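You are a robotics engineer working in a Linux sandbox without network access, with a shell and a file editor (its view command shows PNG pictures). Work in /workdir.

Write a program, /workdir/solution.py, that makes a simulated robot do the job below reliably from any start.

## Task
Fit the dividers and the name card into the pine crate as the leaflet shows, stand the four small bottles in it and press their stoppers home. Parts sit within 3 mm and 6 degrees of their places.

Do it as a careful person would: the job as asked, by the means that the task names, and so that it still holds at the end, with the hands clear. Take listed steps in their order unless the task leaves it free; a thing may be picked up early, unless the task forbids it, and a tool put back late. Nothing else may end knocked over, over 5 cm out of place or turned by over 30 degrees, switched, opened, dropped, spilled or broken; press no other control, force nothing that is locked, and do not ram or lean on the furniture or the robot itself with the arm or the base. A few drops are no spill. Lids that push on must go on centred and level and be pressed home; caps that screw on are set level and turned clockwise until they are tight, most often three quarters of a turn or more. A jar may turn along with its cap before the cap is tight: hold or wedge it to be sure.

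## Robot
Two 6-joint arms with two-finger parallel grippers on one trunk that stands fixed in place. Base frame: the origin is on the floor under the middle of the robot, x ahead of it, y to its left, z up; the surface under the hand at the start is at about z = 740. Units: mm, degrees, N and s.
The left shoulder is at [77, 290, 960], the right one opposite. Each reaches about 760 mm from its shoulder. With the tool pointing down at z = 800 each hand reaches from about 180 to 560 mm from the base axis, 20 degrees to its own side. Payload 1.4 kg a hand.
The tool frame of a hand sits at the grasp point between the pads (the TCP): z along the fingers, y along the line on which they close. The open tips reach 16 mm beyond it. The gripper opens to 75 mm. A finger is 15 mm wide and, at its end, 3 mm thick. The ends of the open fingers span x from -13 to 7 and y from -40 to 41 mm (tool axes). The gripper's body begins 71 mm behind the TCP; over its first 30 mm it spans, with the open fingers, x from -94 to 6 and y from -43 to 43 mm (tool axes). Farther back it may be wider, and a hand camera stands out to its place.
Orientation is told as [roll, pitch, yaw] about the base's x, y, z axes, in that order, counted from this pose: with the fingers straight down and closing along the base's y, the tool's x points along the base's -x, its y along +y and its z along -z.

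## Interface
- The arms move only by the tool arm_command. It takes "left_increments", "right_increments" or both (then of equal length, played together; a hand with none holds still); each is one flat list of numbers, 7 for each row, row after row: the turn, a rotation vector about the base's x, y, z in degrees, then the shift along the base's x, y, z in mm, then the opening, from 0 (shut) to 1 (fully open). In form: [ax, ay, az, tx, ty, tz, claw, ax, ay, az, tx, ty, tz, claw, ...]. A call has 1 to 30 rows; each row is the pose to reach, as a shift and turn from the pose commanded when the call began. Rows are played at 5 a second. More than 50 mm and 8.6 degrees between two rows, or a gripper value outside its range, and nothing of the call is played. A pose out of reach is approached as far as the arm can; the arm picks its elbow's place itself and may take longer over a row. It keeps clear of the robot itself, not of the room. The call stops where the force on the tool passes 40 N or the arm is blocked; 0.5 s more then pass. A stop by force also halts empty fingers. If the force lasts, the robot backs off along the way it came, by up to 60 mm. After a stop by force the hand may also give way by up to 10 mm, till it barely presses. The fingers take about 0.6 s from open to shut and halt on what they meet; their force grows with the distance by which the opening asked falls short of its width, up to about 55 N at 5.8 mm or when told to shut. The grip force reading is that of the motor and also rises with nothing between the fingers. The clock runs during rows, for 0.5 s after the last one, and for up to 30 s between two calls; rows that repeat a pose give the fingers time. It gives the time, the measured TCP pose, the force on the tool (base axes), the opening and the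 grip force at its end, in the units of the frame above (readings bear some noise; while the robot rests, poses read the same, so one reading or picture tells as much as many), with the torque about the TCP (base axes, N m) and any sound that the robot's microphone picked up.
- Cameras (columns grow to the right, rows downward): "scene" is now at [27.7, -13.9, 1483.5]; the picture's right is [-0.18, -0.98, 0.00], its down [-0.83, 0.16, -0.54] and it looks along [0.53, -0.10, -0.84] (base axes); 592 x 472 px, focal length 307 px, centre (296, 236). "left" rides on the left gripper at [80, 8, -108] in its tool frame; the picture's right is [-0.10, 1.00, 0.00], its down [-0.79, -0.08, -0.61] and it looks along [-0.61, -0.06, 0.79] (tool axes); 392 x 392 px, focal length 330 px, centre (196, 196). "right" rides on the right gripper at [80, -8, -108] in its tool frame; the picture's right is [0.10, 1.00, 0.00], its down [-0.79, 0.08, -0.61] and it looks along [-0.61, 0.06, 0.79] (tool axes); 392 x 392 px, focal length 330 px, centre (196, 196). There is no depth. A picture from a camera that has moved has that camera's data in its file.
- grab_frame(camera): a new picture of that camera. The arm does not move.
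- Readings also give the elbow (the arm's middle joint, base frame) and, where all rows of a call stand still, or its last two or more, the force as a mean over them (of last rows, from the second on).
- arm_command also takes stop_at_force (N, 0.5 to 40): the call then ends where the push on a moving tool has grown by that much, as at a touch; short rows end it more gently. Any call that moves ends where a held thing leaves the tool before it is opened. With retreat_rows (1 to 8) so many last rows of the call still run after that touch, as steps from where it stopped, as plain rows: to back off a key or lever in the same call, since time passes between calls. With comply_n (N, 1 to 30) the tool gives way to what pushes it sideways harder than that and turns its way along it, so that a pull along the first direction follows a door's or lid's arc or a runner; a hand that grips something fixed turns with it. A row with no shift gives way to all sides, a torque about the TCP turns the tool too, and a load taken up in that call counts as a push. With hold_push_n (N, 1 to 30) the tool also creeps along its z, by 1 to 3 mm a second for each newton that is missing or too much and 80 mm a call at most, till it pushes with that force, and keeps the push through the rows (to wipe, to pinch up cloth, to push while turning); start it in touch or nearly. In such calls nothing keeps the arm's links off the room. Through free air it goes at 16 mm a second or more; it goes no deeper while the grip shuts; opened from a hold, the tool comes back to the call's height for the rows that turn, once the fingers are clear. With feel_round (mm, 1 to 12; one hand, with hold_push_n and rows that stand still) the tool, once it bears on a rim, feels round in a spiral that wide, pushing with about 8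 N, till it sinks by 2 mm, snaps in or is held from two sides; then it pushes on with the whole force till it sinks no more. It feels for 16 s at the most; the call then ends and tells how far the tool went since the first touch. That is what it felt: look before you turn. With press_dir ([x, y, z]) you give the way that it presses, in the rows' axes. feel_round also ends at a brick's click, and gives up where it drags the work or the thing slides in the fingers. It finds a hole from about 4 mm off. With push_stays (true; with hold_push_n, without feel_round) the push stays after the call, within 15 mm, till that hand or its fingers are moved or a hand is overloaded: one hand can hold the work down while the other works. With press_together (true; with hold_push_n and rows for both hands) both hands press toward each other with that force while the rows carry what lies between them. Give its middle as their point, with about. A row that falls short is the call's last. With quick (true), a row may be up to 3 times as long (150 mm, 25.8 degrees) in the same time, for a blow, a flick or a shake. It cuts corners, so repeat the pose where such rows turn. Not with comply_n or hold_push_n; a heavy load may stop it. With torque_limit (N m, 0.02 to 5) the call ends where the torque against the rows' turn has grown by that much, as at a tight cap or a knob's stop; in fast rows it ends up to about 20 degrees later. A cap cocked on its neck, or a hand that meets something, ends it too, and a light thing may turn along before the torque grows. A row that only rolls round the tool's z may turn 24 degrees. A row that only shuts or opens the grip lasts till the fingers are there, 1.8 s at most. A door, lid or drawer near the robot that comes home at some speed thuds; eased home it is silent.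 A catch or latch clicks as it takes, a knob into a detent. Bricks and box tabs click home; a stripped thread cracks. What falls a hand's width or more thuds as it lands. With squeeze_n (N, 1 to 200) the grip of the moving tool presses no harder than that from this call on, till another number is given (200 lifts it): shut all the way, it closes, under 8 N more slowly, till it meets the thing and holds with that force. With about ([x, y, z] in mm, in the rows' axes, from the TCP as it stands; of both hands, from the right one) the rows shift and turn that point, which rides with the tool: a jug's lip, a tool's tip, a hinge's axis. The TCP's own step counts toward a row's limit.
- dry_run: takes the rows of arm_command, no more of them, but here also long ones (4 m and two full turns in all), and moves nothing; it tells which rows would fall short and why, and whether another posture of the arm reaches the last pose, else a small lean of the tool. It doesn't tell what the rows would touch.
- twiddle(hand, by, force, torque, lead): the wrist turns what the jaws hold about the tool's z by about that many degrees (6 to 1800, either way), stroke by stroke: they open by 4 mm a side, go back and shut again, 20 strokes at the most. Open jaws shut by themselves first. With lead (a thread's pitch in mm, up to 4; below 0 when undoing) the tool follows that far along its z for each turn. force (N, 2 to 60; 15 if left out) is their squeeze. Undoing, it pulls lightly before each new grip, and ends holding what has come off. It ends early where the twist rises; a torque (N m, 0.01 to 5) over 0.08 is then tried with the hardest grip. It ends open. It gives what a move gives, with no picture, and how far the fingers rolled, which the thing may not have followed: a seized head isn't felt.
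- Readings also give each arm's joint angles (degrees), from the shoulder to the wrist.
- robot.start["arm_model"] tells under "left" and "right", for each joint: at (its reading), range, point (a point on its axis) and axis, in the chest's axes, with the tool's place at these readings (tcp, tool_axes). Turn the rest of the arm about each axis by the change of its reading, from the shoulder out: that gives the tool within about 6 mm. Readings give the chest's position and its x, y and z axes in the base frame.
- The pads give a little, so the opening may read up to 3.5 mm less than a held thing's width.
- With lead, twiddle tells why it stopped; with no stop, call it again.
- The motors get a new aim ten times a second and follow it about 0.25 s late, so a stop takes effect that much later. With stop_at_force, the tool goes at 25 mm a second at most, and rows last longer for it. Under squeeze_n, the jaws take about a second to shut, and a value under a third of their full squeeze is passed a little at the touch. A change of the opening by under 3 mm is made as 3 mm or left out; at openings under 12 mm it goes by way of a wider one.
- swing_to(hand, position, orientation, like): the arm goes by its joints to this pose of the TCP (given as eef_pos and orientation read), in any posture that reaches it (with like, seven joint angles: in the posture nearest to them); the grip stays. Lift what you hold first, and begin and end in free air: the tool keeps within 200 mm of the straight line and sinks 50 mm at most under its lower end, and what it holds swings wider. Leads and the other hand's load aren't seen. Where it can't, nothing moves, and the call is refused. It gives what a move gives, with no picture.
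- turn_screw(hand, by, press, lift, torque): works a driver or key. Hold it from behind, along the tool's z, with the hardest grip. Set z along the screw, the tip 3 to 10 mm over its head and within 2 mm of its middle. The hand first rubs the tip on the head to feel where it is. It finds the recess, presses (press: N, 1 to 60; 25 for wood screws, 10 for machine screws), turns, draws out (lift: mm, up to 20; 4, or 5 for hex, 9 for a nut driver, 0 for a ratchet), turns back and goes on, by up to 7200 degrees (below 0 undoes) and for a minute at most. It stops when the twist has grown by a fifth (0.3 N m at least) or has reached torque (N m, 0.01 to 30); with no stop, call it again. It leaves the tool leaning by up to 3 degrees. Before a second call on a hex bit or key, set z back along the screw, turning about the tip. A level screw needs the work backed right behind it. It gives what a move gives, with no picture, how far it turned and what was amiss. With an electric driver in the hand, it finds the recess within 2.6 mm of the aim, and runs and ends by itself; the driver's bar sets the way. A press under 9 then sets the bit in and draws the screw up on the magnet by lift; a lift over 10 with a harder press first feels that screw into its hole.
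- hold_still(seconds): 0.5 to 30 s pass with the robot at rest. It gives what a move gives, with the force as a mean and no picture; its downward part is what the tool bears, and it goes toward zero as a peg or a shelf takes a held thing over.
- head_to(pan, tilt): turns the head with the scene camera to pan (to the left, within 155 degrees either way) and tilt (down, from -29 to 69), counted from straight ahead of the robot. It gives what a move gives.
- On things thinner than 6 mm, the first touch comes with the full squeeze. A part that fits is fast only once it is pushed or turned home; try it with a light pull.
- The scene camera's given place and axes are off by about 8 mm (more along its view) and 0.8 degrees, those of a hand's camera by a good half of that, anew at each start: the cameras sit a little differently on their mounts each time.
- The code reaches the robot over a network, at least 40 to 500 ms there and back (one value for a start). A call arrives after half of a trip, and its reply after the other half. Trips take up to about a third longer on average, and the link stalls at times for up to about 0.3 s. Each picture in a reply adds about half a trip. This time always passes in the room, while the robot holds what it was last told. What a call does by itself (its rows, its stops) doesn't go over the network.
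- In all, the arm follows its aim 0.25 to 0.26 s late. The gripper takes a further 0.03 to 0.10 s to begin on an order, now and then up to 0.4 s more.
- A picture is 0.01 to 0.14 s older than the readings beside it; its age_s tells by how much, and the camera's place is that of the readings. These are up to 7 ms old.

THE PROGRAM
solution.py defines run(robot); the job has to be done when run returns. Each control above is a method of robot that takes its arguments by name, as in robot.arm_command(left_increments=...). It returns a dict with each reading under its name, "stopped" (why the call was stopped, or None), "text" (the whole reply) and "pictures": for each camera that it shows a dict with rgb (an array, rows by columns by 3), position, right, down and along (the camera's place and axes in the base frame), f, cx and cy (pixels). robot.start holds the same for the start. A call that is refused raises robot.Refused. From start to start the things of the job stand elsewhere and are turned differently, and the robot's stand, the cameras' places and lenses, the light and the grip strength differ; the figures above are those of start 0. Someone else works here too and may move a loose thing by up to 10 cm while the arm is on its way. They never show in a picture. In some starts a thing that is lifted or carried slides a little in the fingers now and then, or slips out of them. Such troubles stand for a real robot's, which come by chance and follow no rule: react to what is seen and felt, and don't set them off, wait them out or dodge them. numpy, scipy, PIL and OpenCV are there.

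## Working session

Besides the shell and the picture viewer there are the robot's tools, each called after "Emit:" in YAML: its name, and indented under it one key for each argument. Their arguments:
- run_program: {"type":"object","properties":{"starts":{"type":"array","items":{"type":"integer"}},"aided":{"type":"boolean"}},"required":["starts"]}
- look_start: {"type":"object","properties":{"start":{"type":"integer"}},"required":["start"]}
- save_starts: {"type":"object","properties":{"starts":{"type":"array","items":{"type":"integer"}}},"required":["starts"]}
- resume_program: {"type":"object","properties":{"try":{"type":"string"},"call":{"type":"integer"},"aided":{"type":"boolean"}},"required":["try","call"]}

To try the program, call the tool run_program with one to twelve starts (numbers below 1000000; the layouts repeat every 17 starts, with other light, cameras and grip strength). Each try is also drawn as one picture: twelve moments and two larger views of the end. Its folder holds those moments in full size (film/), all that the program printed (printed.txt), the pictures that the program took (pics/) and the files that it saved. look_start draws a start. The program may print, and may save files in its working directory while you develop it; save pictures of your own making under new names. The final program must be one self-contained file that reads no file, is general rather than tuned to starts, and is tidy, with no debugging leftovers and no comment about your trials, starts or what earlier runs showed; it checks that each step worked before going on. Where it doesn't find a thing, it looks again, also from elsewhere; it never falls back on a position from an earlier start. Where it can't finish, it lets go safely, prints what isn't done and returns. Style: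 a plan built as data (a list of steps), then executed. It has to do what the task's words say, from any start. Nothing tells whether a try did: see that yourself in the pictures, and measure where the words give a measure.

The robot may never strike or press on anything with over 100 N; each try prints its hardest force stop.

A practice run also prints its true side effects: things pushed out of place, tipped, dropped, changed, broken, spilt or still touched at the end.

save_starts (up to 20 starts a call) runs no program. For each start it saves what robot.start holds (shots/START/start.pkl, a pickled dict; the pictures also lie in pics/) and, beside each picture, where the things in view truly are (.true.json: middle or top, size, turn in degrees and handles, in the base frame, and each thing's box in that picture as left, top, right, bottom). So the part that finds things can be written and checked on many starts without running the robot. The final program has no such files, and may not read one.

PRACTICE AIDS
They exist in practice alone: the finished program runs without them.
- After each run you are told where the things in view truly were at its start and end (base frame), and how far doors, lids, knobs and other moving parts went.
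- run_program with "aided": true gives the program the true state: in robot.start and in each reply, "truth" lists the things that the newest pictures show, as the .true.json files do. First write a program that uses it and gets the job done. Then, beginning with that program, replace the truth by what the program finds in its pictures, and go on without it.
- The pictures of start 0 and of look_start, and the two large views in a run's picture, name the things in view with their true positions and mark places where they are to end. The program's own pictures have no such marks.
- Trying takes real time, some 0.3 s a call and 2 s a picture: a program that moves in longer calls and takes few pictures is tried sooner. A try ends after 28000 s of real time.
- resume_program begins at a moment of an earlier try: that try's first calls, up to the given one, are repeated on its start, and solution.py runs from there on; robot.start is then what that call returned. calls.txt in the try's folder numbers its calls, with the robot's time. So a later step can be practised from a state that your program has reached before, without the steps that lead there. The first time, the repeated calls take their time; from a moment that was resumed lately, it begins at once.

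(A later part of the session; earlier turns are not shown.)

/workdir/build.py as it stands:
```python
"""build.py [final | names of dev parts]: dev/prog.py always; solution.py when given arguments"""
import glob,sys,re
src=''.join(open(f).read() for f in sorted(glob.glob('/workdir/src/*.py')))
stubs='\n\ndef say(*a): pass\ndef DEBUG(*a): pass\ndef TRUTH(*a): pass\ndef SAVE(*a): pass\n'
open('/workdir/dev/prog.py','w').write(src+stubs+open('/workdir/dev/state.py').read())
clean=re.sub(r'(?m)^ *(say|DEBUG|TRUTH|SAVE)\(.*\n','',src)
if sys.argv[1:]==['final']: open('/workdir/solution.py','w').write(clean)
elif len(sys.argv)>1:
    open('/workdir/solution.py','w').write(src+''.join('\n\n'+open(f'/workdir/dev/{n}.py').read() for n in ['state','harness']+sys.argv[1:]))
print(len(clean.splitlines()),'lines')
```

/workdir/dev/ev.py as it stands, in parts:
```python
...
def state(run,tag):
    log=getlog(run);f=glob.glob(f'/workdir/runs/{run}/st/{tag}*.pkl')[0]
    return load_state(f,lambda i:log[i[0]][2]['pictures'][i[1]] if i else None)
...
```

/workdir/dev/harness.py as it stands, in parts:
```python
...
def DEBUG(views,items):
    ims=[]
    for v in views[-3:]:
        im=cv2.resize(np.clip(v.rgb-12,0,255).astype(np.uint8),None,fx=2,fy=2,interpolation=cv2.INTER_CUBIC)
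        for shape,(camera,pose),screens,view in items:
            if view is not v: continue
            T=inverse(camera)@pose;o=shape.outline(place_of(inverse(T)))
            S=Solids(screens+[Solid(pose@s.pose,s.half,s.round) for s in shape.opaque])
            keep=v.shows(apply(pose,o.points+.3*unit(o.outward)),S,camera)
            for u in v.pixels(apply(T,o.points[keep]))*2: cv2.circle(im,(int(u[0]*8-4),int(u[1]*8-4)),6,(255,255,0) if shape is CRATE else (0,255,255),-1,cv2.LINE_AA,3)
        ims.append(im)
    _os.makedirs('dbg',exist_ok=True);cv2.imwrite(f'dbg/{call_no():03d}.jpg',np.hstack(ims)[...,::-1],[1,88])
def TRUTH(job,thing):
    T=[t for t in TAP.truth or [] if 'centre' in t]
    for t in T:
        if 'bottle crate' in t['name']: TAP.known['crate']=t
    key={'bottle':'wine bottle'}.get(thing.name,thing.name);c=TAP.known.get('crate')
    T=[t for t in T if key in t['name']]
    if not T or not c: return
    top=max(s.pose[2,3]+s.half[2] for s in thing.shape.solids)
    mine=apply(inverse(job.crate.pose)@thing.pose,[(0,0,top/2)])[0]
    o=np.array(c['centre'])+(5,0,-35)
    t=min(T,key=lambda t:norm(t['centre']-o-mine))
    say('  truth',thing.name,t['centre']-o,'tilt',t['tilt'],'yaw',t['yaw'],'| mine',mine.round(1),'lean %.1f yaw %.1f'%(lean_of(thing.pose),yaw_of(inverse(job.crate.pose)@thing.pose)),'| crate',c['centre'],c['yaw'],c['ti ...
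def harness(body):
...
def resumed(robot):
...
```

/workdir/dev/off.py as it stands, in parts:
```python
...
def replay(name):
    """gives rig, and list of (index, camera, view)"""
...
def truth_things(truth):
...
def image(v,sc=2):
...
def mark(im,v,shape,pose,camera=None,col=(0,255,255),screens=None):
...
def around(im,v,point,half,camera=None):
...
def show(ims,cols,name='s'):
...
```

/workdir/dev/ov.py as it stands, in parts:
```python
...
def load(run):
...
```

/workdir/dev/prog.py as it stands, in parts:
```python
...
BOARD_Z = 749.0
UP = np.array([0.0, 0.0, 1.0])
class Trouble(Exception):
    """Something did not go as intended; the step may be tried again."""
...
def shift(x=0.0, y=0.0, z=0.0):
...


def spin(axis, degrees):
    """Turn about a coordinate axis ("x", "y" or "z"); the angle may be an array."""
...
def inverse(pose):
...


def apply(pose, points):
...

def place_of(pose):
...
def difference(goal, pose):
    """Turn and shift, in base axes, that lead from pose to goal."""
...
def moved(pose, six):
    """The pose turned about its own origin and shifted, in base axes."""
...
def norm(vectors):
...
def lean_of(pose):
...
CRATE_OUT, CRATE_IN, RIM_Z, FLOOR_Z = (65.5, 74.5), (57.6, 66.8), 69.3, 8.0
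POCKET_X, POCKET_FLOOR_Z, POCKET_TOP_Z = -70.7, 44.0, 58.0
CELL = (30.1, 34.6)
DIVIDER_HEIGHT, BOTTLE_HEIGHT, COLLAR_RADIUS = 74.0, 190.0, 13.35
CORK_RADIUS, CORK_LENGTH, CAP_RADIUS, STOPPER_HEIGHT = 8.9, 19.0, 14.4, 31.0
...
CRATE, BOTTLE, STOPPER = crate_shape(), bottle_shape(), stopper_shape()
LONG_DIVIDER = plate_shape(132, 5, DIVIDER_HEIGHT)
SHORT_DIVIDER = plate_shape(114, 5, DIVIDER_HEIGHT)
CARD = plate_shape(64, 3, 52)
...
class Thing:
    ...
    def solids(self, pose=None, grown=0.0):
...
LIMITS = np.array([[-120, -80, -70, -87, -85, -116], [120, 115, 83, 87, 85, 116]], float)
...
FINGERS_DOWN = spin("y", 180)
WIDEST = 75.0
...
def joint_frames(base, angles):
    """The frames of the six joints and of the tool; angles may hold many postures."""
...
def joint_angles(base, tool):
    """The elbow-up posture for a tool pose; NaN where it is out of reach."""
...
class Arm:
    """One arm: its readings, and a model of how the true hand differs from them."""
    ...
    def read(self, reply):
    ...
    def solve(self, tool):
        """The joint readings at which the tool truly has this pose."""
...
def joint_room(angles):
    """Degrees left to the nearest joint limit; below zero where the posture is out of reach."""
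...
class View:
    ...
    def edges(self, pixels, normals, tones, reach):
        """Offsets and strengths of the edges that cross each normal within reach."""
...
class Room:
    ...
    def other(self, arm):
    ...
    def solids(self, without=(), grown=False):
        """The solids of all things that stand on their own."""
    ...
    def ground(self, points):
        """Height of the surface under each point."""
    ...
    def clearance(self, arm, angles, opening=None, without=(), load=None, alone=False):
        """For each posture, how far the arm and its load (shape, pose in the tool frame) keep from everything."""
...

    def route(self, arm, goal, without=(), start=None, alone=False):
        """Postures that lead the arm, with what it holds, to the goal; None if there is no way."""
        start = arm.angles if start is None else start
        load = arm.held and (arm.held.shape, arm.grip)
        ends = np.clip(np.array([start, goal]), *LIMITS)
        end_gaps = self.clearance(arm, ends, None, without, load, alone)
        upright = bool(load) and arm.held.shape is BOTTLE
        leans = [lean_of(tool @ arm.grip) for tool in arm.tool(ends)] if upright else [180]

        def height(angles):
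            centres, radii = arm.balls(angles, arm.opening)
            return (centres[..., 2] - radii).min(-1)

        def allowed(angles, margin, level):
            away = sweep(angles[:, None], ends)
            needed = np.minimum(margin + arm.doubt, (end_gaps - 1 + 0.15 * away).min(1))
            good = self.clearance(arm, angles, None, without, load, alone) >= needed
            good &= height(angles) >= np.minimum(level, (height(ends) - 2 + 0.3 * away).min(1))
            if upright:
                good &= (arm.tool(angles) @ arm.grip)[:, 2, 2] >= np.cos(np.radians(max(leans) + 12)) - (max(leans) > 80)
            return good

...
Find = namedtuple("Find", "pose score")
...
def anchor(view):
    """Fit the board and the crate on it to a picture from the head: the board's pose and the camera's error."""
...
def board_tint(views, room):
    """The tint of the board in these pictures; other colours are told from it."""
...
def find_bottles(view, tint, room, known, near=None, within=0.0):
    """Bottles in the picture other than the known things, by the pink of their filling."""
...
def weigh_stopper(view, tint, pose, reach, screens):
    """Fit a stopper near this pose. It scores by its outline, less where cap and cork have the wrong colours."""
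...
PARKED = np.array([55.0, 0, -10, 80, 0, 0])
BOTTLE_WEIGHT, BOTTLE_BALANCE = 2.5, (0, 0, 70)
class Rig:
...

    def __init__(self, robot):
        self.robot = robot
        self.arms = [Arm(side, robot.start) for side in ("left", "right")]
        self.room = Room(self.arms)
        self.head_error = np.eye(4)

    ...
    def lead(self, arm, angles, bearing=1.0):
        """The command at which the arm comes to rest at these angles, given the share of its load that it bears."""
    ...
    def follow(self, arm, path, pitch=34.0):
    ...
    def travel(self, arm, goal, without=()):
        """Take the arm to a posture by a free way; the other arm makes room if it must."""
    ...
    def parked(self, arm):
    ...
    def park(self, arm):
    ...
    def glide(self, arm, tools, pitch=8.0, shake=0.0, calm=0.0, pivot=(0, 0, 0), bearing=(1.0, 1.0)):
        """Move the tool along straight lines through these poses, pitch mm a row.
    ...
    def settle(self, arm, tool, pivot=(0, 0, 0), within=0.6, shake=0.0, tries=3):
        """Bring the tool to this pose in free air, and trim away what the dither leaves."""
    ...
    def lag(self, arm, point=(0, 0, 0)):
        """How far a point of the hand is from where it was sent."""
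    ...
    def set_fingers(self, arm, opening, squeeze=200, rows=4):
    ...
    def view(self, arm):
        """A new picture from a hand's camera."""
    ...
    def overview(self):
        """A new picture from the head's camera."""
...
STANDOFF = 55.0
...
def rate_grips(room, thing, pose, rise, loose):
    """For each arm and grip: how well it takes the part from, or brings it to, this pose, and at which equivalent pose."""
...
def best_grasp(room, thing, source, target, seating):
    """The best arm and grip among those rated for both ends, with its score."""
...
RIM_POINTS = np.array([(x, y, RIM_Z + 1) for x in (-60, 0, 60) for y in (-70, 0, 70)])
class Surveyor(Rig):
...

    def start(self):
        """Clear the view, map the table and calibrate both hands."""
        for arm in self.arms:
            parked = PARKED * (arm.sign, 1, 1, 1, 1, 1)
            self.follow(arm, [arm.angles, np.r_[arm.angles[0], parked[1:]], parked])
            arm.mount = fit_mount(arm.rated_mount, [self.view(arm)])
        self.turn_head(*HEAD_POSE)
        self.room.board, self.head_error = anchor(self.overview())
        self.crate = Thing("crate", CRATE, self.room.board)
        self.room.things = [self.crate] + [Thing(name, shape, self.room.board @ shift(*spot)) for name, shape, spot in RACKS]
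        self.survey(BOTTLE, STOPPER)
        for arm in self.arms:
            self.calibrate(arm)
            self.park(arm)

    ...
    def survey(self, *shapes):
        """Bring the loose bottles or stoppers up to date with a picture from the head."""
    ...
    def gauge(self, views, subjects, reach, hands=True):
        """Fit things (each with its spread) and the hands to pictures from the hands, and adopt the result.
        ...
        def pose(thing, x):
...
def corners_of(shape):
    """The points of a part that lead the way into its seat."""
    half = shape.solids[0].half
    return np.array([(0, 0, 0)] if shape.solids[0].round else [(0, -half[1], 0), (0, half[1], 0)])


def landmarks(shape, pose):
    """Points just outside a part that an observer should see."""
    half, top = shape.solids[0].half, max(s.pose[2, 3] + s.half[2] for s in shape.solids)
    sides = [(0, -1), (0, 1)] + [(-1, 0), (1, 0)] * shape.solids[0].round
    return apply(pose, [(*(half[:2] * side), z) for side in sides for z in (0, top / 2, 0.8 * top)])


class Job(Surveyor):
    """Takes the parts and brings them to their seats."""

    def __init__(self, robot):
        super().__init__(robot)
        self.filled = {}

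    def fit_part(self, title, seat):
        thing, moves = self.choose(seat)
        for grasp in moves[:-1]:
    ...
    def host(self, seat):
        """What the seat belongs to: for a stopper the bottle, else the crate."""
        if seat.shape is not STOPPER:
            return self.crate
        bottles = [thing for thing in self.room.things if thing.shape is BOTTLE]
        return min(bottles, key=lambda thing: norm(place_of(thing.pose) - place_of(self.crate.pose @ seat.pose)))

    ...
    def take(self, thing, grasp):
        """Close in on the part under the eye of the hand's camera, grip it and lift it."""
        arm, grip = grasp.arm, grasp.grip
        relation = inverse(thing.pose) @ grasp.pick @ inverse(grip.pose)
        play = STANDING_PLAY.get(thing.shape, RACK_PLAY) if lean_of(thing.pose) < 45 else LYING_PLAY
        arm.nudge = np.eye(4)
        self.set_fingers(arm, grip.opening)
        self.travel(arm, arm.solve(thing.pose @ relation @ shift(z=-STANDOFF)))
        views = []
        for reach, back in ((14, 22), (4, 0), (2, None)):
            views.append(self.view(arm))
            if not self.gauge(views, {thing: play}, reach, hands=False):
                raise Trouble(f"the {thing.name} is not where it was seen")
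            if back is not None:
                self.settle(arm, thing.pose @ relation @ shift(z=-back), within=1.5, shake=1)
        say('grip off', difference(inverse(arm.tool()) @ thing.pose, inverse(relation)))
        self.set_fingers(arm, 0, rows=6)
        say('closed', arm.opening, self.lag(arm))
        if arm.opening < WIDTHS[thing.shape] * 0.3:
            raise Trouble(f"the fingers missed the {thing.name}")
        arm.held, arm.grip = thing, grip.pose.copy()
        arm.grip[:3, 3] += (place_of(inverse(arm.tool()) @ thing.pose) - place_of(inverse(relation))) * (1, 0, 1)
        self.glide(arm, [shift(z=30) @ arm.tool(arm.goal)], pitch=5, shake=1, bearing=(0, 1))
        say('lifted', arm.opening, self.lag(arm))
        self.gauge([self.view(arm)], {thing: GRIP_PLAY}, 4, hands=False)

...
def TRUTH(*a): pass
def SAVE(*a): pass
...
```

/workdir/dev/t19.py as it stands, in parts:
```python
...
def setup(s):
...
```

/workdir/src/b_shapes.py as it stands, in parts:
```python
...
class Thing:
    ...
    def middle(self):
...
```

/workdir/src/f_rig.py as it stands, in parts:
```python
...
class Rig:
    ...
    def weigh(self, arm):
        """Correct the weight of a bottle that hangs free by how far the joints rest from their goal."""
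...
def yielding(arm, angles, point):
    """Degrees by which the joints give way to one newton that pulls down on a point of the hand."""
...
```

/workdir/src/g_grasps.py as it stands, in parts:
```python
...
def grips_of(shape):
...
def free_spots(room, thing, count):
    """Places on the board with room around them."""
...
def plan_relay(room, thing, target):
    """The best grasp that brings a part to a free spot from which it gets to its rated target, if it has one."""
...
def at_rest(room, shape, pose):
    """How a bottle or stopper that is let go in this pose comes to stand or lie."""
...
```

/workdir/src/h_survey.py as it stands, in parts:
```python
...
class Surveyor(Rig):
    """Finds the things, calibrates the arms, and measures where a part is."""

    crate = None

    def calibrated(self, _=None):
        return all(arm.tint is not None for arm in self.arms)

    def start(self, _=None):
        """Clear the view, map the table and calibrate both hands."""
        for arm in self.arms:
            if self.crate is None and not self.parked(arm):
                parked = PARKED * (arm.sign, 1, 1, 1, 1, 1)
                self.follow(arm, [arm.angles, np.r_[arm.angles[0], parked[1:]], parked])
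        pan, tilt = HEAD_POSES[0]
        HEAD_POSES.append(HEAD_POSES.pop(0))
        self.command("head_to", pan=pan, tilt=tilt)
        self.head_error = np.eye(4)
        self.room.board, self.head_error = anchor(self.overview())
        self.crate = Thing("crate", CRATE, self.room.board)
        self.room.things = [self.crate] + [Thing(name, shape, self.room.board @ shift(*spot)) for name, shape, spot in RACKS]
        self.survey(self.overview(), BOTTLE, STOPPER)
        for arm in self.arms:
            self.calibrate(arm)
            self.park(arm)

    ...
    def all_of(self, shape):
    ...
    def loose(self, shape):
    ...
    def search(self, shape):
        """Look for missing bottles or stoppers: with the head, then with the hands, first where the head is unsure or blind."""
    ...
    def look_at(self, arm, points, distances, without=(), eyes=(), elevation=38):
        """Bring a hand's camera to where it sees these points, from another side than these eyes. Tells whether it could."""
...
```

```bash
cd /workdir && python3 - <<'EOF'
def sub(f,a,b):
    p=f'/workdir/src/{f}.py';s=open(p).read();assert s.count(a)==1,(f,a);open(p,'w').write(s.replace(a,b))
sub('h_survey','''    crate = None

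''','''    def __init__(self, robot):
        super().__init__(robot)
        self.crate, self.beginnings = None, 0

''')
sub('h_survey','''        pan, tilt = HEAD_POSES[0]
        HEAD_POSES.append(HEAD_POSES.pop(0))
''','''        pan, tilt = HEAD_POSES[self.beginnings % len(HEAD_POSES)]
        self.beginnings += 1
''')
sub('h_survey','if self.crate is None and not self.parked(arm):','if not self.beginnings:')
sub('h_survey','''    def calibrated(self, _=None):''','''    def calibrated(self):''')
sub('h_survey','''    def start(self, _=None):''','''    def start(self):''')
sub('e1_room','def route(self, arm, goal, without=(), start=None, alone=False):','def route(self, arm, goal):')
sub('e1_room','''        start = arm.angles if start is None else start
''','')
sub('e1_room','ends = np.clip(np.array([start, goal]), *LIMITS)','ends = np.clip(np.array([arm.angles, goal]), *LIMITS)')
sub('e1_room','self.clearance(arm, ends, None, without, load, alone)','self.clearance(arm, ends, load=load)')
sub('e1_room','self.clearance(arm, angles, None, without, load, alone) >= needed','self.clearance(arm, angles, load=load) >= needed')
EOF
cat > src/i_job.py <<'EOF'


# ------------------------------------------------------------------------ handling parts

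Seat = namedtuple("Seat", "name shape pose legs")  # pose: in the crate's frame
Leg = namedtuple("Leg", "kind point")  # a stage of the way in; point: the part's offset from its seat
AIM, PASS, LAND = "aim", "pass", "land"
# How far (three turns, three shifts) a part may be from where it is thought to be
STANDING_PLAY, RACK_PLAY, LYING_PLAY = (0.7, 0.7, 0.1, 8, 8, 4), (0.7, 2, 1.5, 5, 5, 3), (3, 3, 8, 8, 8, 4)
GRIP_PLAY, SEATED_PLAY, FLOOR_PLAY = (1.5, 3, 1.5, 3, 0.8, 3), (1, 1, 0.7, 2, 2, 2.5), (0.2, 0.2, 0.1, 2.5, 2.5, 0.2)
TOLERANCE, LEAN_TOLERANCE = 3.0, 6.0


def corners_of(shape):
    """The points of a part that lead the way into its seat."""
    half = shape.solids[0].half
    return np.array([(0, 0, 0)] if shape.solids[0].round else [(0, -half[1], 0), (0, half[1], 0)])


def landmarks(shape, pose):
    """Points just outside a part that an observer should see."""
    half = shape.solids[0].half
    sides = [(0, -1), (0, 1)] + [(-1, 0), (1, 0)] * shape.solids[0].round
    return apply(pose, [(*(half[:2] * side), z) for side in sides for z in np.array([0, 0.4, 0.7]) * shape.height])


class Job(Surveyor):
    """Takes the parts and brings them to their seats."""

    def occupant(self, seat):
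        return next((thing for thing in self.room.things if thing.seat == seat.name), None)

    def host(self, seat):
        """What the seat belongs to: for a stopper the bottle, else the crate."""
        if seat.shape is not STOPPER:
            return self.crate
        return min(self.all_of(BOTTLE), key=lambda thing: norm(place_of(thing.pose) - place_of(self.crate.pose @ seat.pose)))

    def place(self, seat):
        return self.host(seat).pose @ (shift(z=BOTTLE_HEIGHT - CORK_LENGTH) if seat.shape is STOPPER else seat.pose)

    def in_place(self, seat, margin=0.0):
        """Whether the part, as last measured, sits within the tolerance with this margin to spare."""
        thing = self.occupant(seat)
        if not thing:
            return False
        place = self.place(seat)
        off = norm(thing.middle - apply(place, [(0, 0, seat.shape.height / 2)])[0])
        return off < TOLERANCE - margin and lean_of(inverse(place) @ thing.pose) < LEAN_TOLERANCE

    def fitted(self, seat):
        """Whether nothing more need be done for a seat. An open bottle, being easy to set right, is held to a finer measure."""
        if seat.shape is STOPPER:
            return bool(self.occupant(seat))
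        stoppered = [self.host(Seat("", STOPPER, inverse(self.crate.pose) @ thing.pose, [])) for thing in self.all_of(STOPPER) if thing.seat]
        return self.occupant(seat) in stoppered or self.in_place(seat, 0.8 * (seat.shape is BOTTLE))

    def pressed(self, seat):
        return bool(self.occupant(seat)) and self.occupant(seat).snapped

    def fit_part(self, seat):
        """Bring a part to the seat, by way of a free spot if need be, and measure how it sits."""
        for _ in range(6):
            thing, grasp, direct = self.choose(seat)
            self.take(thing, grasp, seat.legs[0].point[2] + 8 if thing.seat else LIFT)
            if direct:
                return self.insert(grasp.arm, seat)
            self.set_down(grasp.arm, grasp.place)
        raise Trouble("no part came within reach")

    def choose(self, seat):
        """The thing to move next for this seat, its grasp, and whether that leads to the seat itself."""
        room, shape = self.room, seat.shape
        if shape in NAMES and len(self.all_of(shape)) < 4 and not self.occupant(seat):
            self.search(shape)
        front = place_of(self.crate.pose) - 130 * X
        things = [self.occupant(seat)] if self.occupant(seat) else self.loose(shape)
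        options = []
        for thing in sorted(things, key=lambda thing: 10 * lean_of(thing.pose) + norm(place_of(thing.pose) - front)):
            rise = seat.legs[0].point[2] + 10
            source = rate_grips(room, thing, thing.pose, rise if thing.seat else LIFT, not thing.seat)
            target = rate_grips(room, thing, self.place(seat), rise, False)
            grasp = best_grasp(room, thing, source, target, True)
            options.append((grasp.score + 10 + 10 * thing.moves, thing, grasp, True, target))
            if grasp.score > AT_EASE:
                break
        if options and grasp.score <= AT_EASE:
            for _, thing, _, _, target in [option for option in options if shape in NAMES and not option[1].seat]:
                relay = plan_relay(room, thing, target)
                options.append((relay.score, thing, relay, False, None))
            for bottle in self.loose(BOTTLE):
                if shape not in NAMES and norm(bottle.middle - place_of(self.place(seat))) < 190 and not bottle.moves:
                    relay = plan_relay(room, bottle, None)
                    options.append((min(relay.score, AT_EASE) - norm(bottle.middle - front) / 100, bottle, relay, False, None))
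        score, thing, grasp, direct, _ = max(options, key=lambda option: option[0], default=(-np.inf, *[None] * 4))
        if not np.isfinite(score):
            raise Trouble("found no part that could be brought there")
        say('plan', thing.name, thing.middle.round(), round(lean_of(thing.pose)), grasp.arm.side, 'tilt', round(lean_of(grasp.grip.pose @ spin('x', 180))), place_of(inverse(grasp.grip.pose)).round(), 'lean', round(lean_of(grasp.pick)), 'score', round(grasp.score), 'direct' if direct else (place_of(grasp.place).round(), round(lean_of(grasp.place))))
        return thing, grasp, direct

    def take(self, thing, grasp, lift):
        """Close in on the part under the eye of the hand's camera, grip it and lift it."""
        arm, grip = grasp.arm, grasp.grip
        relation = inverse(thing.pose) @ grasp.pick @ inverse(grip.pose)
        play = RACK_PLAY if thing.shape not in NAMES else LYING_PLAY if 45 < lean_of(thing.pose) < 135 else STANDING_PLAY
        arm.nudge = np.eye(4)
        self.set_fingers(arm, grip.opening)
        self.travel(arm, arm.solve(thing.pose @ relation @ shift(z=-STANDOFF)))
        views = []
        for reach, back in ((14, 22), (4, 0)):
            views.append(self.view(arm))
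            found = self.gauge(views, {thing: play}, reach, by_crate=False)
            TRUTH(self, thing)
            if found and thing.shape is STOPPER:
                score = weigh_stopper(views[-1], arm.tint, thing.pose, 2, self.room.solids([thing])).score
                say('weigh', round(score, 2))
                found = score > 0.35
            if not found:
                self.forget(thing)
                raise Trouble(f"the {thing.name} is not where it was seen")
            self.settle(arm, thing.pose @ relation @ shift(z=-back), within=1.5 + back / 5, shake=1)
        self.set_fingers(arm, 0, rows=6)
        say('closed', arm.opening, 'lag', self.lag(arm), 'off', difference(inverse(arm.tool()) @ thing.pose, inverse(relation)))
        if not 0.3 * grip.width < arm.opening < grip.width + 5:
            raise Trouble(f"the fingers missed the {thing.name}")
        arm.held, arm.grasp, arm.grip = thing, grasp._replace(pick=thing.pose @ relation @ grip.pose), grip.pose.copy()
        arm.grip[:3, 3] += (place_of(inverse(arm.tool()) @ thing.pose) - place_of(inverse(relation))) * (1, 0, 1)
        arm.weight = BOTTLE_WEIGHT * (thing.shape is BOTTLE)
        thing.seat = None
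        self.glide(arm, [shift(z=lift) @ arm.tool(arm.goal)], pitch=5, shake=1)
        say('lifted', arm.opening, self.lag(arm))
        self.check_grip(arm)
        self.survey(self.overview(), BOTTLE)

    def check_grip(self, arm):
        """Make sure that the hand has its part, and see how it holds it."""
        if arm.opening < 0.3 * arm.grasp.grip.width:
            raise Trouble(f"the {arm.held.name} slipped out")
        self.gauge([self.view(arm)], {arm.held: GRIP_PLAY}, 6, by_crate=False)
        TRUTH(self, arm.held)

    def forget(self, thing):
        """Give up a bottle or stopper that is not at its place, so that it is searched for."""
        thing.seat = None
        if thing.shape in NAMES:
            self.room.things.remove(thing)

    def insert(self, arm, seat):
        """Carry the held part over its seat and lead it in along the seat's legs, while the other hand watches."""
        thing, host, observer = arm.held, self.host(seat), self.room.other(arm)
        relation = inverse(host.pose) @ arm.grasp.place
        hover = np.add(seat.legs[0].point, 10 * UP)

        def goal(point):
            return host.pose @ shift(*point) @ relation

        self.travel(arm, arm.solve(goal(hover) @ inverse(arm.grip)))
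        self.heard, eyes = "", []
        tool = goal((0, 0, 0)) @ inverse(arm.grip)
        arm.claim = list(arm.solve(np.array([tool, tool @ shift(z=-STANDOFF)])))
        for tries_left in (2, 1, 0):
            self.watch(observer, seat, arm.tool() @ arm.grip, eyes + [place_of(arm.tool() @ arm.mount)])
            eyes.append(place_of(observer.tool() @ observer.mount))
            try:
                self.measure(arm, seat, steady=False)
                for leg in seat.legs:
                    self.lead_in(arm, seat, leg.kind, functools.partial(goal, leg.point))
                break
            except Trouble as trouble:
                say('RETRY', trouble)
                if not tries_left or arm.opening < 0.3 * arm.grasp.grip.width:
                    raise
                self.glide(arm, [goal(hover) @ inverse(arm.grip)], pitch=5, shake=1)
        self.release(arm)
        thing.seat, thing.doubt, thing.snapped = seat.name, 0, "snap" in self.heard
        if thing.shape is BOTTLE:
            thing.pose = shift(*place_of(thing.pose)[:2], BOARD_Z + FLOOR_Z)
        arm.claim = []
        self.inspect(seat, arm)

    def watch(self, arm, seat, pose, eyes):
        """Bring a hand's camera to where it sees the seat and the part at this pose."""
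        host = self.host(seat)
        marks = [(0, 0, 191), (0, 0, 170), (0, 0, 140), (0, 0, 110)] * 2 if seat.shape is STOPPER else RIM_POINTS
        points = np.r_[landmarks(seat.shape, pose @ shift(z=0)), apply(host.pose, marks)]
        distances = {BOTTLE: (270, 380), STOPPER: (210, 320)}.get(seat.shape, (220, 330))
        self.look_at(arm, points, distances, [host, self.occupant(seat)], eyes, 25 if seat.shape is STOPPER else 38)

    def look(self, seat):
        """Pictures of a seat from both hands, and for a bottle from the head too."""
        return [self.view(arm) for arm in self.arms] + ([self.overview()] if seat.shape is BOTTLE else [])

    def measure(self, arm, seat, steady):
        subjects = {arm.held: GRIP_PLAY, **({self.host(seat): FLOOR_PLAY} if seat.shape is STOPPER else {})}
        if not self.gauge(self.look(seat), subjects, 5 if steady else 9, steady=steady):
            raise Trouble(f"the {arm.held.name} could not be made out")
        TRUTH(self, arm.held)

    def lead_in(self, arm, seat, kind, goal):
        """One leg of the way in: aim by the cameras, pass an edge without catching on it, or land."""
        pivot, corners = place_of(arm.grip), corners_of(seat.shape)
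        if kind != AIM:
            self.glide(arm, [goal() @ inverse(arm.grip)], pitch=2.5, shake=1, calm=0.7, pivot=pivot)
            say(kind, 'lag', self.lag(arm, pivot))
            if kind == PASS and self.lag(arm, pivot)[2] > 3.2:
                raise Trouble(f"the {arm.held.name} caught on an edge")
            return
        for _ in range(4):
            self.glide(arm, [goal() @ inverse(arm.grip)], pitch=4, calm=1, pivot=pivot)
            if arm.weight:
                self.weigh(arm)
            self.measure(arm, seat, steady=True)
            off = apply(inverse(goal()) @ arm.tool() @ arm.grip, corners) - corners
            say('aim', off.round(1).tolist(), 'lag', self.lag(arm, pivot), 'w %.2f' % arm.weight)
            if norm(off[:, :2]).max() < 0.9:
                return

    def release(self, arm):
        """Let the ground take the weight, open the fingers and back off."""
        thing, opening = arm.held, arm.grasp.grip.opening
        if arm.weight:
            arm.weight = 0.0
            self.glide(arm, [arm.tool(arm.goal)], calm=0.5, pivot=place_of(arm.grip))
        say('release', 'lag', self.lag(arm, place_of(arm.grip)))
        thing.pose, arm.held = arm.tool() @ arm.grip, None
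        arm.goal = arm.angles
        arm.claw = 0.0
        self.play(arm, [arm.goal] * 2)
        self.set_fingers(arm, opening)
        self.glide(arm, [arm.tool(arm.goal) @ shift(z=-STANDOFF)], pitch=7, shake=1)

    def inspect(self, seat, arm):
        """Measure how the part sits; in doubt, look again from elsewhere."""
        thing, host = self.occupant(seat), self.host(seat)
        others = [host] if seat.shape is STOPPER else [b for b in self.all_of(BOTTLE) if b.seat and seat.shape is BOTTLE]
        subjects = {other: FLOOR_PLAY if other.shape is BOTTLE else SEATED_PLAY for other in [thing, *others]}
        seen = False
        for movers in ([arm] * (seat.shape is BOTTLE), self.arms):
            for mover in movers:
                self.watch(mover, seat, thing.pose, [place_of(a.tool() @ a.mount) for a in self.arms])
            seen = self.gauge(self.look(seat), subjects, 7) or seen
            TRUTH(self, *subjects)
            if seen and self.in_place(seat, 0.8 if seat.shape is BOTTLE else -1.5 * (seat.shape is STOPPER)):
                return
        if not seen:
            self.forget(thing)
            raise Trouble(f"the {thing.name} is not in its seat")

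    def press(self, seat):
        """Push a stopper down with the shut finger tips until it snaps home."""
        thing = self.occupant(seat)
        rated = rate_grips(self.room, thing, thing.pose, LIFT, False)
        near = np.array([[15.0 * (norm(place_of(arm.tool()) - thing.middle) < 90)] for arm in self.arms])
        grasp = best_grasp(self.room, thing, rated, (rated[0] + near, rated[1]), True)
        if not np.isfinite(grasp.score):
            raise Trouble("the stopper is out of reach")
        arm, tool = grasp.arm, grasp.pick @ inverse(grasp.grip.pose)
        if norm(place_of(arm.tool()) - thing.middle) < 90:
            tool = arm.tool(arm.goal)
        else:
            self.travel(arm, arm.solve(tool @ shift(z=-STANDOFF)))
            self.gauge([self.view(arm)], {thing: STANDING_PLAY}, 8, by_crate=False)
        tip = (5 if tool[2, 0] < 0 else -5, 0, 16)
        tool = shift(*(apply(thing.pose, [(0, 0, STOPPER_HEIGHT)]) - apply(tool, [tip]))[0]) @ tool
        self.set_fingers(arm, 0)
        self.glide(arm, [shift(z=12) @ tool, shift(z=3) @ tool], shake=1, calm=1, pivot=tip)
        self.glide(arm, [shift(z=-1) @ tool], pitch=2, shake=1)
        self.heard, force, give = "", 0.0, yielding(arm, arm.goal, tip)
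        for limit in (12, 20, 27, 33):
            self.play(arm, arm.goal + np.outer([*np.linspace(force, limit, 6), limit], give))
            say('press', limit, 'lag', self.lag(arm, tip), repr(self.heard))
            force, thing.snapped = limit, "snap" in self.heard
            if thing.snapped:
                break
        self.play(arm, arm.goal + np.outer([*np.linspace(force, 0, 6), 0], give))
        self.glide(arm, [shift(z=35) @ tool], pitch=6)
        self.inspect(seat, arm)

    def set_down(self, arm, pose):
        """Put the held part down at this pose, feeling for the ground."""
        thing = arm.held
        arm.nudge = np.eye(4)
        self.travel(arm, arm.solve(shift(z=LIFT) @ pose @ inverse(arm.grip)))
        self.check_grip(arm)
        for height in (6, 0, -4, -8, -12):
            self.glide(arm, [shift(z=height) @ pose @ inverse(arm.grip)], pitch=3, shake=1, calm=0.7, pivot=place_of(arm.grip))
            say('down', height, 'lag', self.lag(arm, place_of(arm.grip)))
            if height <= 0 and self.lag(arm, place_of(arm.grip))[2] > 2:
                break
        self.release(arm)
        thing.moves += 1
        if thing.shape in NAMES:
            thing.pose, thing.doubt = at_rest(self.room, thing.shape, thing.pose), 4

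    def recover(self):
        """Put back what is held, bring both hands into the clear, and look at the table anew."""
        for arm in self.arms:
            arm.claim = []
            if arm.held and arm.opening < 0.3 * arm.grasp.grip.width:
                self.forget(arm.held)
                arm.held, arm.weight = None, 0.0
            if self.crate and self.room.clearance(arm, arm.angles, load=arm.held and (arm.held.shape, arm.grip))[0] < 20:
                if not arm.held:
                    self.set_fingers(arm, min(WIDEST, arm.opening + 20 * (arm.claw == 0)))
                tools = np.array([shift(z=STANDOFF) @ arm.tool(), arm.tool() @ shift(z=-STANDOFF)])
                self.glide(arm, [tools[np.argmax(joint_room(arm.solve(tools)).clip(None, 0))]], pitch=6, shake=1)
            if arm.held:
                aside = plan_relay(self.room, arm.held, None) if False else None
                self.set_down(arm, arm.grasp.pick)
        for arm in self.arms:
            self.park(arm)
        if self.crate:
            self.survey(self.overview(), BOTTLE, STOPPER)
EOF
cat > src/j_plan.py <<'EOF'


# ------------------------------------------------------------------------------ the plan

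Step = namedtuple("Step", "title action check seats")
CELLS = [("back left", (1, 1)), ("back right", (1, -1)), ("front left", (-1, 1)), ("front right", (-1, -1))]
TRIES = 5


def way_down(*edges, rest=-1.0):
    """Legs that lead straight down past edges at these heights."""
    return [Leg(AIM, (0, 0, edges[0] + 5)), *[Leg(PASS, (0, 0, edge - 8)) for edge in edges], Leg(LAND, (0, 0, rest))]


def way_into_cell(outward):
    """A bottle keeps off the divider until it is past its top, and then off the crate's wall."""
    wide, narrow, rim = 2.0 * outward, -0.5 * outward, RIM_Z - FLOOR_Z
    return [Leg(AIM, (wide, 0, DIVIDER_HEIGHT + 5)), Leg(PASS, (wide, 0, DIVIDER_HEIGHT - 7)), Leg(PASS, (narrow, 0, rim + 4)),
            Leg(PASS, (narrow, 0, rim - 9)), Leg(AIM, (0, 0, 6)), Leg(LAND, (0, 0, -2))]


def plan():
    """The job, in the order of the leaflet."""
    rim = RIM_Z - FLOOR_Z
    plates = [Seat("long divider", LONG_DIVIDER, shift(z=FLOOR_Z), way_down(rim)),
              Seat("short divider", SHORT_DIVIDER, shift(z=FLOOR_Z) @ spin("z", 90), way_down(DIVIDER_HEIGHT, rim, DIVIDER_HEIGHT / 2)),
              Seat("name card", CARD, shift(POCKET_X, 0, POCKET_FLOOR_Z), way_down(POCKET_TOP_Z - POCKET_FLOOR_Z))]
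    bottles = [Seat(f"{name} bottle", BOTTLE, shift(*np.multiply(signs, CELL), FLOOR_Z), way_into_cell(signs[0])) for name, signs in CELLS]
    stoppers = [Seat(f"stopper of the {bottle.name}", STOPPER, bottle.pose @ shift(z=BOTTLE_HEIGHT - CORK_LENGTH), way_down(CORK_LENGTH, rest=4))
                for bottle in bottles]
    steps = [Step("map the table and calibrate the hands", Job.start, Job.calibrated, ())]
    steps += [Step(f"fit the {seat.name}", Job.fit_part, Job.fitted, (seat,)) for seat in plates + bottles]
    for seat in stoppers:
        steps += [Step(f"put in the {seat.name}", Job.fit_part, Job.fitted, (seat,)),
                  Step(f"press home the {seat.name}", Job.press, Job.pressed, (seat,))]
    return steps


def execute(job, steps):
    """Work on the first step whose check fails. A step is given up after some tries; the job goes on if its part is in."""
    tries, troubled = Counter(), False
    while True:
        pending = [step for step in steps if not step.check(job, *step.seats)
                   and not (tries[step.title] >= TRIES and any(map(job.occupant, step.seats)))]
        if not pending or tries[pending[0].title] >= TRIES:
            return
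        step = pending[0]
        SAVE("step", job)
        say("=====", step.title)
        tries[step.title] += 1
        try:
            if troubled:
                job.recover()
            troubled = False
            step.action(job, *step.seats)
        except Trouble as trouble:
            print(f"Trouble in '{step.title}': {trouble}")
            say("TROUBLE", trouble)
            troubled = True


def run(robot):
    job, steps = Job(robot), plan()
    execute(job, steps)
    finish(job, steps)


def finish(job, steps):
    try:
        job.recover()
    except Trouble as trouble:
        print(f"The hands could not be cleared: {trouble}")
    undone = [step.title for step in steps if not step.check(job, *step.seats)]
    print("Not done: " + "; ".join(undone) if undone else "The crate is complete.")
EOF
cat > dev/x_try.py <<'EOF'
def body(robot):
    job=resumed(robot) or Job(robot);steps=plan()
    execute(job,steps);finish(job,steps)
run=harness(body)
EOF
python3 - <<'EOF'
p='/workdir/dev/harness.py';s=open(p).read()
s=s.replace("def TRUTH(job,thing):\n","def TRUTH(job,*things):\n    for t in things: _truth(job,t)\ndef _truth(job,thing):\n").replace("if 'bottle crate' in t['name']:","if t['name']=='pine bottle crate':")
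s=s.replace("    say('  truth',thing.name,t['centre']-o,'tilt',t['tilt'],'yaw',t['yaw'],'| mine',mine.round(1),","    if norm(t['centre']-o-mine)<150: say('  truth',thing.name,t['centre']-o,'tilt',t['tilt'],'yaw',t['yaw'],'| err',(mine-t['centre']+o).round(1),")
s=s.replace("    mine=apply(inverse(job.crate.pose)@thing.pose,[(0,0,top/2)])[0]","    mine=thing.middle-place_of(job.crate.pose)")
s=s.replace("T=[t for t in T if key in t['name']]","T=[t for t in T if key in t['name'] and 'block' not in t['name'] and 'rack' not in t['name']]")
s=s.replace("        ims.append(im)","        ims.append(im if im.shape[0]==784 else cv2.getRectSubPix(im,(784,784),(560,400)))")
open(p,'w').write(s)
p='/workdir/dev/state.py';s=open(p).read()
open(p,'w').write(s)
EOF
cat > dev/mock.py <<'EOF'
# kinematic mock without vision, to catch plain errors and to check planning
import sys,pickle,json,glob,time,os;sys.path.insert(0,'/workdir/dev')
import off,prog
from prog import *
from t19 import setup
class Mock:
    Refused=RuntimeError
    def __init__(s,i):
        s.start=pickle.load(open(f'/workdir/shots/{i}/start.pkl','rb'));s.state=dict(s.start);s.n=0
        s.pose={h:Arm(h,s.start).reading for h in ('left','right')}
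    def arm_command(s,**k):
        s.n+=1
        for a in s.job.arms:
            h=a.side
            if h+'_increments' in k:
                r=np.reshape(k[h+'_increments'],(-1,7));assert len(r)<=30 and np.isfinite(r).all()
                s.pose[h]=P=moved(s.pose[h],r[-1,:6]);s.state['time_s']+=.5+.2*len(r);s.state[h+'_gripper_width']=r[-1,6]*75 or s.width
                q=joint_angles(a.base,P);q=2*q-s.job.lead(a,q);P=joint_frames(a.base,q)[6]
                s.state[h+'_eef_pos']=P[:3,3];s.state[h+'_orientation']=Rotation.from_matrix((P@inverse(FINGERS_DOWN))[:3,:3]).as_euler('xyz',degrees=True)
        return dict(s.state,heard='snap' if getattr(s,'pressing',0) else None)
    def head_to(s,**k): return dict(s.state)
    def grab_frame(s,camera): s.n+=1;return dict(pictures=s.start['pictures'])
def mocked(i):
    job=Job(Mock(i));job.robot.job=job;_,room=setup(i+17);job.room.board,job.room.things=room.board,room.things;job.crate=room.things[0]
    for a in job.arms: job.follow(a,[a.angles,PARKED*(a.sign,1,1,1,1,1)]);a.doubt=2;a.tint=0
    return job
Job.gauge=lambda s,*a,**k:True
Job.survey=lambda s,*a,**k:[]
prog.weigh_stopper=lambda *a:Find(0,1)
_take=Job.take
def take(s,t,g,l): s.robot.width=g.grip.width;s.robot.pressing=0;_take(s,t,g,l)
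Job.take=take
_press=Job.press
def press(s,seat): s.robot.pressing=1;s.occupant(seat).pose=s.place(seat);_press(s,seat)
Job.press=press
_sd=Job.set_down
if __name__=='__main__':
  for i in map(int,sys.argv[1:]):
    out=[]
    def say(*a):
        if a[0]=='plan': out.append(f'{a[1][:2]} {a[4][0]}{a[6]}'+(f'^{a[9]}' if a[9] else '')+f':{a[11]}'+('' if a[12]=='direct' else f'>{a[12][0][:2]}{a[12][1] or ""}'))
        if a[0]=='look': out[-1]+=f' {a[3]*10:.0f}'
        if a[0] in('RETRY','TROUBLE'): out.append(str(a))
    prog.say=say
    job=mocked(i);t=time.time();steps=plan()
    execute(job,steps);finish(job,steps)
    print(i,' | '.join(out),'||',job.robot.n,'calls %.0f %.0f'%(job.robot.state['time_s'],time.time()-t),flush=True)
EOF
python3 build.py && cd dev && (python3 mock.py 0 2 4 & python3 mock.py 6 9 1; wait)
```

```text
1848 linesTraceback (most recent call last):
  File "/workdir/dev/mock.py", line 45, in <module>
    job=mocked(i);t=time.time();steps=plan()
  File "/workdir/dev/mock.py", line 24, in mocked
    job=Job(Mock(i));job.robot.job=job;_,room=setup(i+17);job.room.board,job.room.things=room.board,room.things;job.crate=room.things[0]
                                              ~~~~~^^^^^^
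  File "/workdir/dev/t19.py", line 7, in setup
    rig,V,T=replay(s);room=rig.room;room.board,room.things=truth_things(T)
            ~~~~~~^^^
  File "/workdir/dev/off.py", line 19, in replay
    if 'left_eef_pos' in o: rig._read(o)
                            ^^^^^^^^^
AttributeError: 'Rig' object has no attribute '_read'. Did you mean: 'lead'?
Traceback (most recent call last):
  File "/workdir/dev/mock.py", line 45, in <module>
    job=mocked(i);t=time.time();steps=plan()
  File "/workdir/dev/mock.py", line 24, in mocked
    job=Job(Mock(i));job.robot.job=job;_,room=setup(i+17);job.room.board,job.room.things=room.board,room.things;job.crate=room.things[0]
                                              ~~~~~^^^^^^
  File "/workdir/dev/t19.py", line 7, in setup
    rig,V,T=replay(s);room=rig.room;room.board,room.things=truth_things(T)
            ~~~~~~^^^
  File "/workdir/dev/off.py", line 19, in replay
    if 'left_eef_pos' in o: rig._read(o)
                            ^^^^^^^^^
AttributeError: 'Rig' object has no attribute '_read'. Did you mean: 'lead'?
```

```bash
cd /workdir/dev && sed -i "s/if 'left_eef_pos' in o: rig._read(o)/if 'left_eef_pos' in o: [a.read(o) for a in rig.arms]/" off.py && export OMP_NUM_THREADS=1 OPENBLAS_NUM_THREADS=1 && (python3 mock.py 0 2 4 & python3 mock.py 6 9 1; wait) 2>&1 | cut -c1-700
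```

```text
Trouble in 'press home the stopper of the front left bottle': out of the right arm's reach
The hands could not be cleared: out of the left arm's reach
The crate is complete.
0 lo l10:37 10 | bo r25:40>[ 495. -200.] | sh l20:32 9 | na l0:27 9 | bo l35:39 9 9 | bo r40:40 9 9 | bo r40:38 8 7 | bo r30:39 8 8 | st l30:32 9 | st r35:31 10 | st r30:31 10 | ('TROUBLE', Trouble("out of the right arm's reach")) | st r25:33 10 || 481 calls 737 22
The crate is complete.
6 lo l0:39 10 | sh l10^3:25 9 | na l10:25 9 | bo l25:42 9 8 | bo l35:38 9 7 | bo l55:38 9 9 | bo r50^90:30 8 8 | st l25:33 10 | st l25:33 10 | st l25:33 10 | st r135^180:21>[362. -13.]95 | st l55^77:24 10 || 480 calls 759 36
The crate is complete.
2 lo l10:36 10 | sh l10^6:24 9 | na l0:27 9 | bo l40:40 10 8 | bo r60:36 9 9 | bo r60:37 8 7 | bo r60^90:29 8 8 | st l35:31 10 | st l50:24 10 | st r25:33>[425. -25.] | st l25:33 10 | st r45:30 10 || 476 calls 731 37
Trouble in 'fit the front right bottle': found no part that could be brought there
Trouble in 'fit the front right bottle': found no part that could be brought there
Trouble in 'fit the front right bottle': found no part that could be brought there
Trouble in 'fit the front right bottle': found no part that could be brought there
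Trouble in 'fit the front right bottle': found no part that could be brought there
Not done: fit the front right bottle; put in the stopper of the back left bottle; press home the stopper of the back left bottle; put in the stopper of the back right bottle; press home the stopper of the back right bottle; put in the stopper of the front left bottle; press home the stopper of the front left bottle; put in the stopper of the front right bottle; press home the stopper of the front right bottle
9 lo l0:39 10 | sh l10:33 9 | na l0:27 9 | bo l40:38 9 9 | bo r30:41 9 9 | bo r30:37 9 7 | ('TROUBLE', Trouble('found no part that could be brought there')) | ('TROUBLE', Trouble('found no part that could be brought there')) | ('TROUBLE', Trouble('found no part that could be brought there')) | ('TROUBLE', Trouble('found no part that could be brought there')) | ('TROUBLE', Trouble('found no part that could be brought there')) || 265 calls 383 26
Trouble in 'press home the stopper of the front right bottle': out of the right arm's reach
The crate is complete.
1 lo l30:33 10 | bo r25:41>[ 425. -215.] | sh l30^6:22 9 | na l20:25 9 | bo r55:38 9 7 | bo r45:39 8 9 | bo r45:38 8 8 | bo r35:39 8 8 | st l40:30 10 | st l40:31 10 | st r40:27 10 | st r30:32 10 | ('TROUBLE', Trouble("out of the right arm's reach")) || 478 calls 731 27
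Trouble in 'press home the stopper of the front left bottle': out of the right arm's reach
The crate is complete.
4 lo l0:39 10 | sh l10:33 9 | na l10:24 9 | bo l25:41 9 8 | bo r55:38 9 9 | bo l50:39 8 8 | bo r40:38 8 8 | st l25:33 10 | st l35:31 9 | st r45:30 10 | ('TROUBLE', Trouble("out of the right arm's reach")) | st r60^77:22>[508. -17.]95 | st l40^77:24 10 || 481 calls 747 38
```

```bash
cd /workdir/dev && cat > t28.py <<'EOF'
from off import *
ims=[]
for s in (19,23,26,27,33):
    rig,V,T=replay(s);room=rig.room;room.board,things=truth_things(T)
    v=[v for v in V if v.cam=='scene'][0];room.board,err=anchor(v);v.pose=v.pose@err
    room.things=things[:4]
    F=find_bottles(v,board_tint([v],room),room,things[:4])
    for f in F:
        if lean_of(f.pose)>45:
            print(s,apply(f.pose,[(0,0,95)]),f.pose[:3,2],f.score,[(t['centre'],t['yaw']) for t in T if 'wine' in t['name'] and t['tilt']>45])
            ims.append(around(mark(image(v,3),v,BOTTLE,f.pose),v,apply(f.pose,[(0,0,95)])[0],190))
show(ims,5)
EOF
python3 t28.py
```

```text
19 [[ 404.17 -381.08  764.68]] [ 0.02 -1.   -0.  ] 0.5627330421508218 [([391.0, -381.0, 765.0], 178.0)]
23 [[ 354.78 -331.68  765.17]] [ 0.04 -1.   -0.  ] 0.6830207271251857 [([347.0, -341.0, 765.0], 2.0)]
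26 [[ 470.89 -494.53  765.04]] [-0.02 -1.   -0.  ] 0.6784332723153923 [([490.0, -482.0, 765.0], 179.0)]
27 [[ 400.14 -439.14  765.16]] [ 0.15 -0.99 -0.  ] 0.6310422021034464 [([399.0, -441.0, 765.0], 4.0)]
33 [[ 470.02 -434.23  765.49]] [ 0.16 -0.99 -0.  ] 0.5894390548794867 [([474.0, -430.0, 765.0], -177.0)]
```

View /workdir/v/s.png

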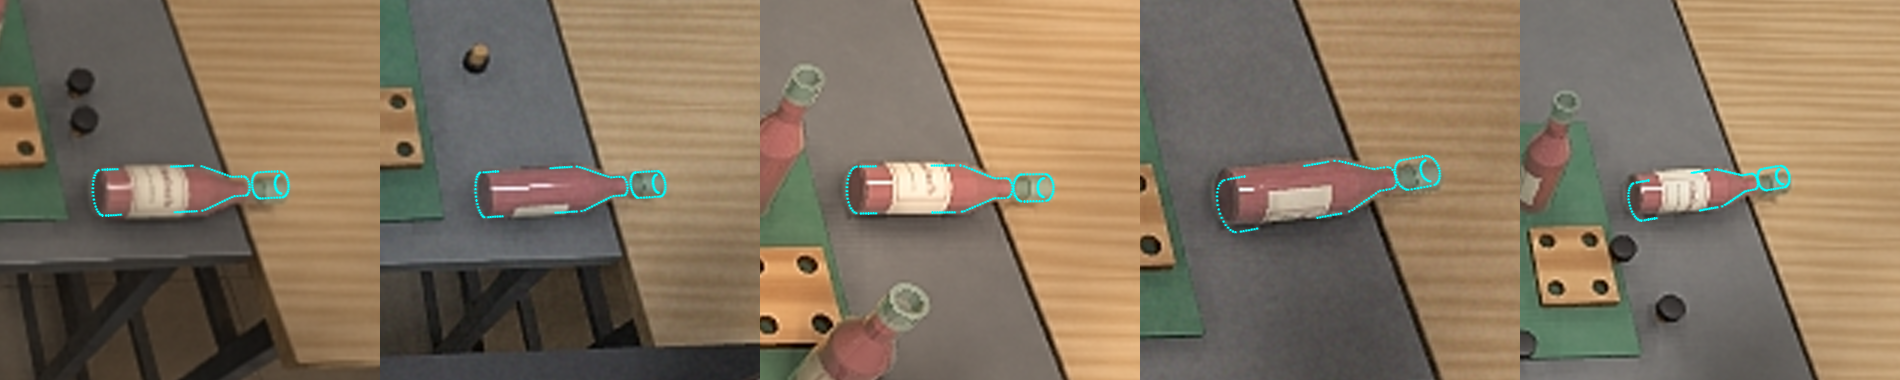

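```bash
cd /workdir/dev && cat > t29.py <<'EOF'
from t19 import *
for s in (26,19,23,27,33):
    rig,room=setup(s);C=room.things[0].pose
    th=[t for t in room.things if t.shape is BOTTLE and lean_of(t.pose)>45][0]
    src=rate_grips(room,th,th.pose,30,True);print(s,src[0][:,-5:].round())
    if s==26:
        for g in grips_of(BOTTLE)[-5:]:
            P=th.pose@spin('z',np.arange(0,360,10));tools=P@inverse(g.pose);k=np.argmin(tools[:,2,2]);a=rig.arms[1]
            q=a.solve(np.array([tools[k],tools[k]@shift(z=-55),shift(z=30)@tools[k]]));print(q.round(),room.clearance(a,q,75,[th],alone=True))
    for p in free_spots(room,th,3): print('  ',p,rate_grips(room,th,shift(*p),30,False)[0][1,-5:].round())
EOF
python3 t29.py
```

```text
26 [[-inf -inf -inf -inf -inf]
 [-inf -inf -inf -inf -inf]]
[[nan nan nan nan nan nan]
 [nan nan nan nan nan nan]
 [nan nan nan nan nan nan]] [-100. -100. -100.]
[[nan nan nan nan nan nan]
 [nan nan nan nan nan nan]
 [nan nan nan nan nan nan]] [-100. -100. -100.]
[[nan nan nan nan nan nan]
 [nan nan nan nan nan nan]
 [nan nan nan nan nan nan]] [-100. -100. -100.]
[[-33.  80. -56.  81.  21.  55.]
 [ nan  nan  nan  nan  nan  nan]
 [-33.  77. -58.  85.  21.  55.]] [   7.46 -100.     37.46]
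[[-32.  73. -46.  73.  17.  57.]
 [-33.  76. -64.  89.  16.  55.]
 [-31.  71. -48.  78.  17.  57.]] [   7.19 -100.     37.19]
   [ 550. -185.  749.] [24. 24. 24. 21. 14.]
   [ 415. -170.  749.] [26. 26. 26. 21. 12.]
   [ 490. -185.  749.] [24. 23. 23. 22. 14.]
19 [[-inf -inf -inf -inf -inf]
 [ 16.  15.  15.  15.  15.]]
   [425. -55. 749.] [25. 25. 25. 24. 22.]
   [ 650. -220.  749.] [-inf -inf  10.  11.  12.]
   [ 650. -160.  749.] [-inf -inf -inf -inf -inf]
23 [[-inf -inf -inf -inf -inf]
 [ 16.  15.  15.  15.  15.]]
   [465.  -5. 749.] [ 25.  24.  18. -inf -inf]
   [525.  -5. 749.] [ 26.  25.  23.  14. -inf]
   [600.  -5. 749.] [24. 24. 24. 21. 14.]
27 [[-inf -inf -inf -inf -inf]
 [ 13.  16.  15.  15.  15.]]
   [ 400. -105.  749.] [-inf -inf -inf -inf -inf]
   [ 475. -105.  749.] [ 17.  17.  17. -inf -inf]
   [ 385. -165.  749.] [-inf -inf -inf -inf -inf]
33 [[-inf -inf -inf -inf -inf]
 [-inf   5.  12.  15.  15.]]
   [ 505. -105.  749.] [24. 23. 21. 19. 12.]
   [ 550. -150.  749.] [20. 17. 18. 18. 12.]
   [ 550. -270.  749.] [16. 18. 19. 19. 18.]
```

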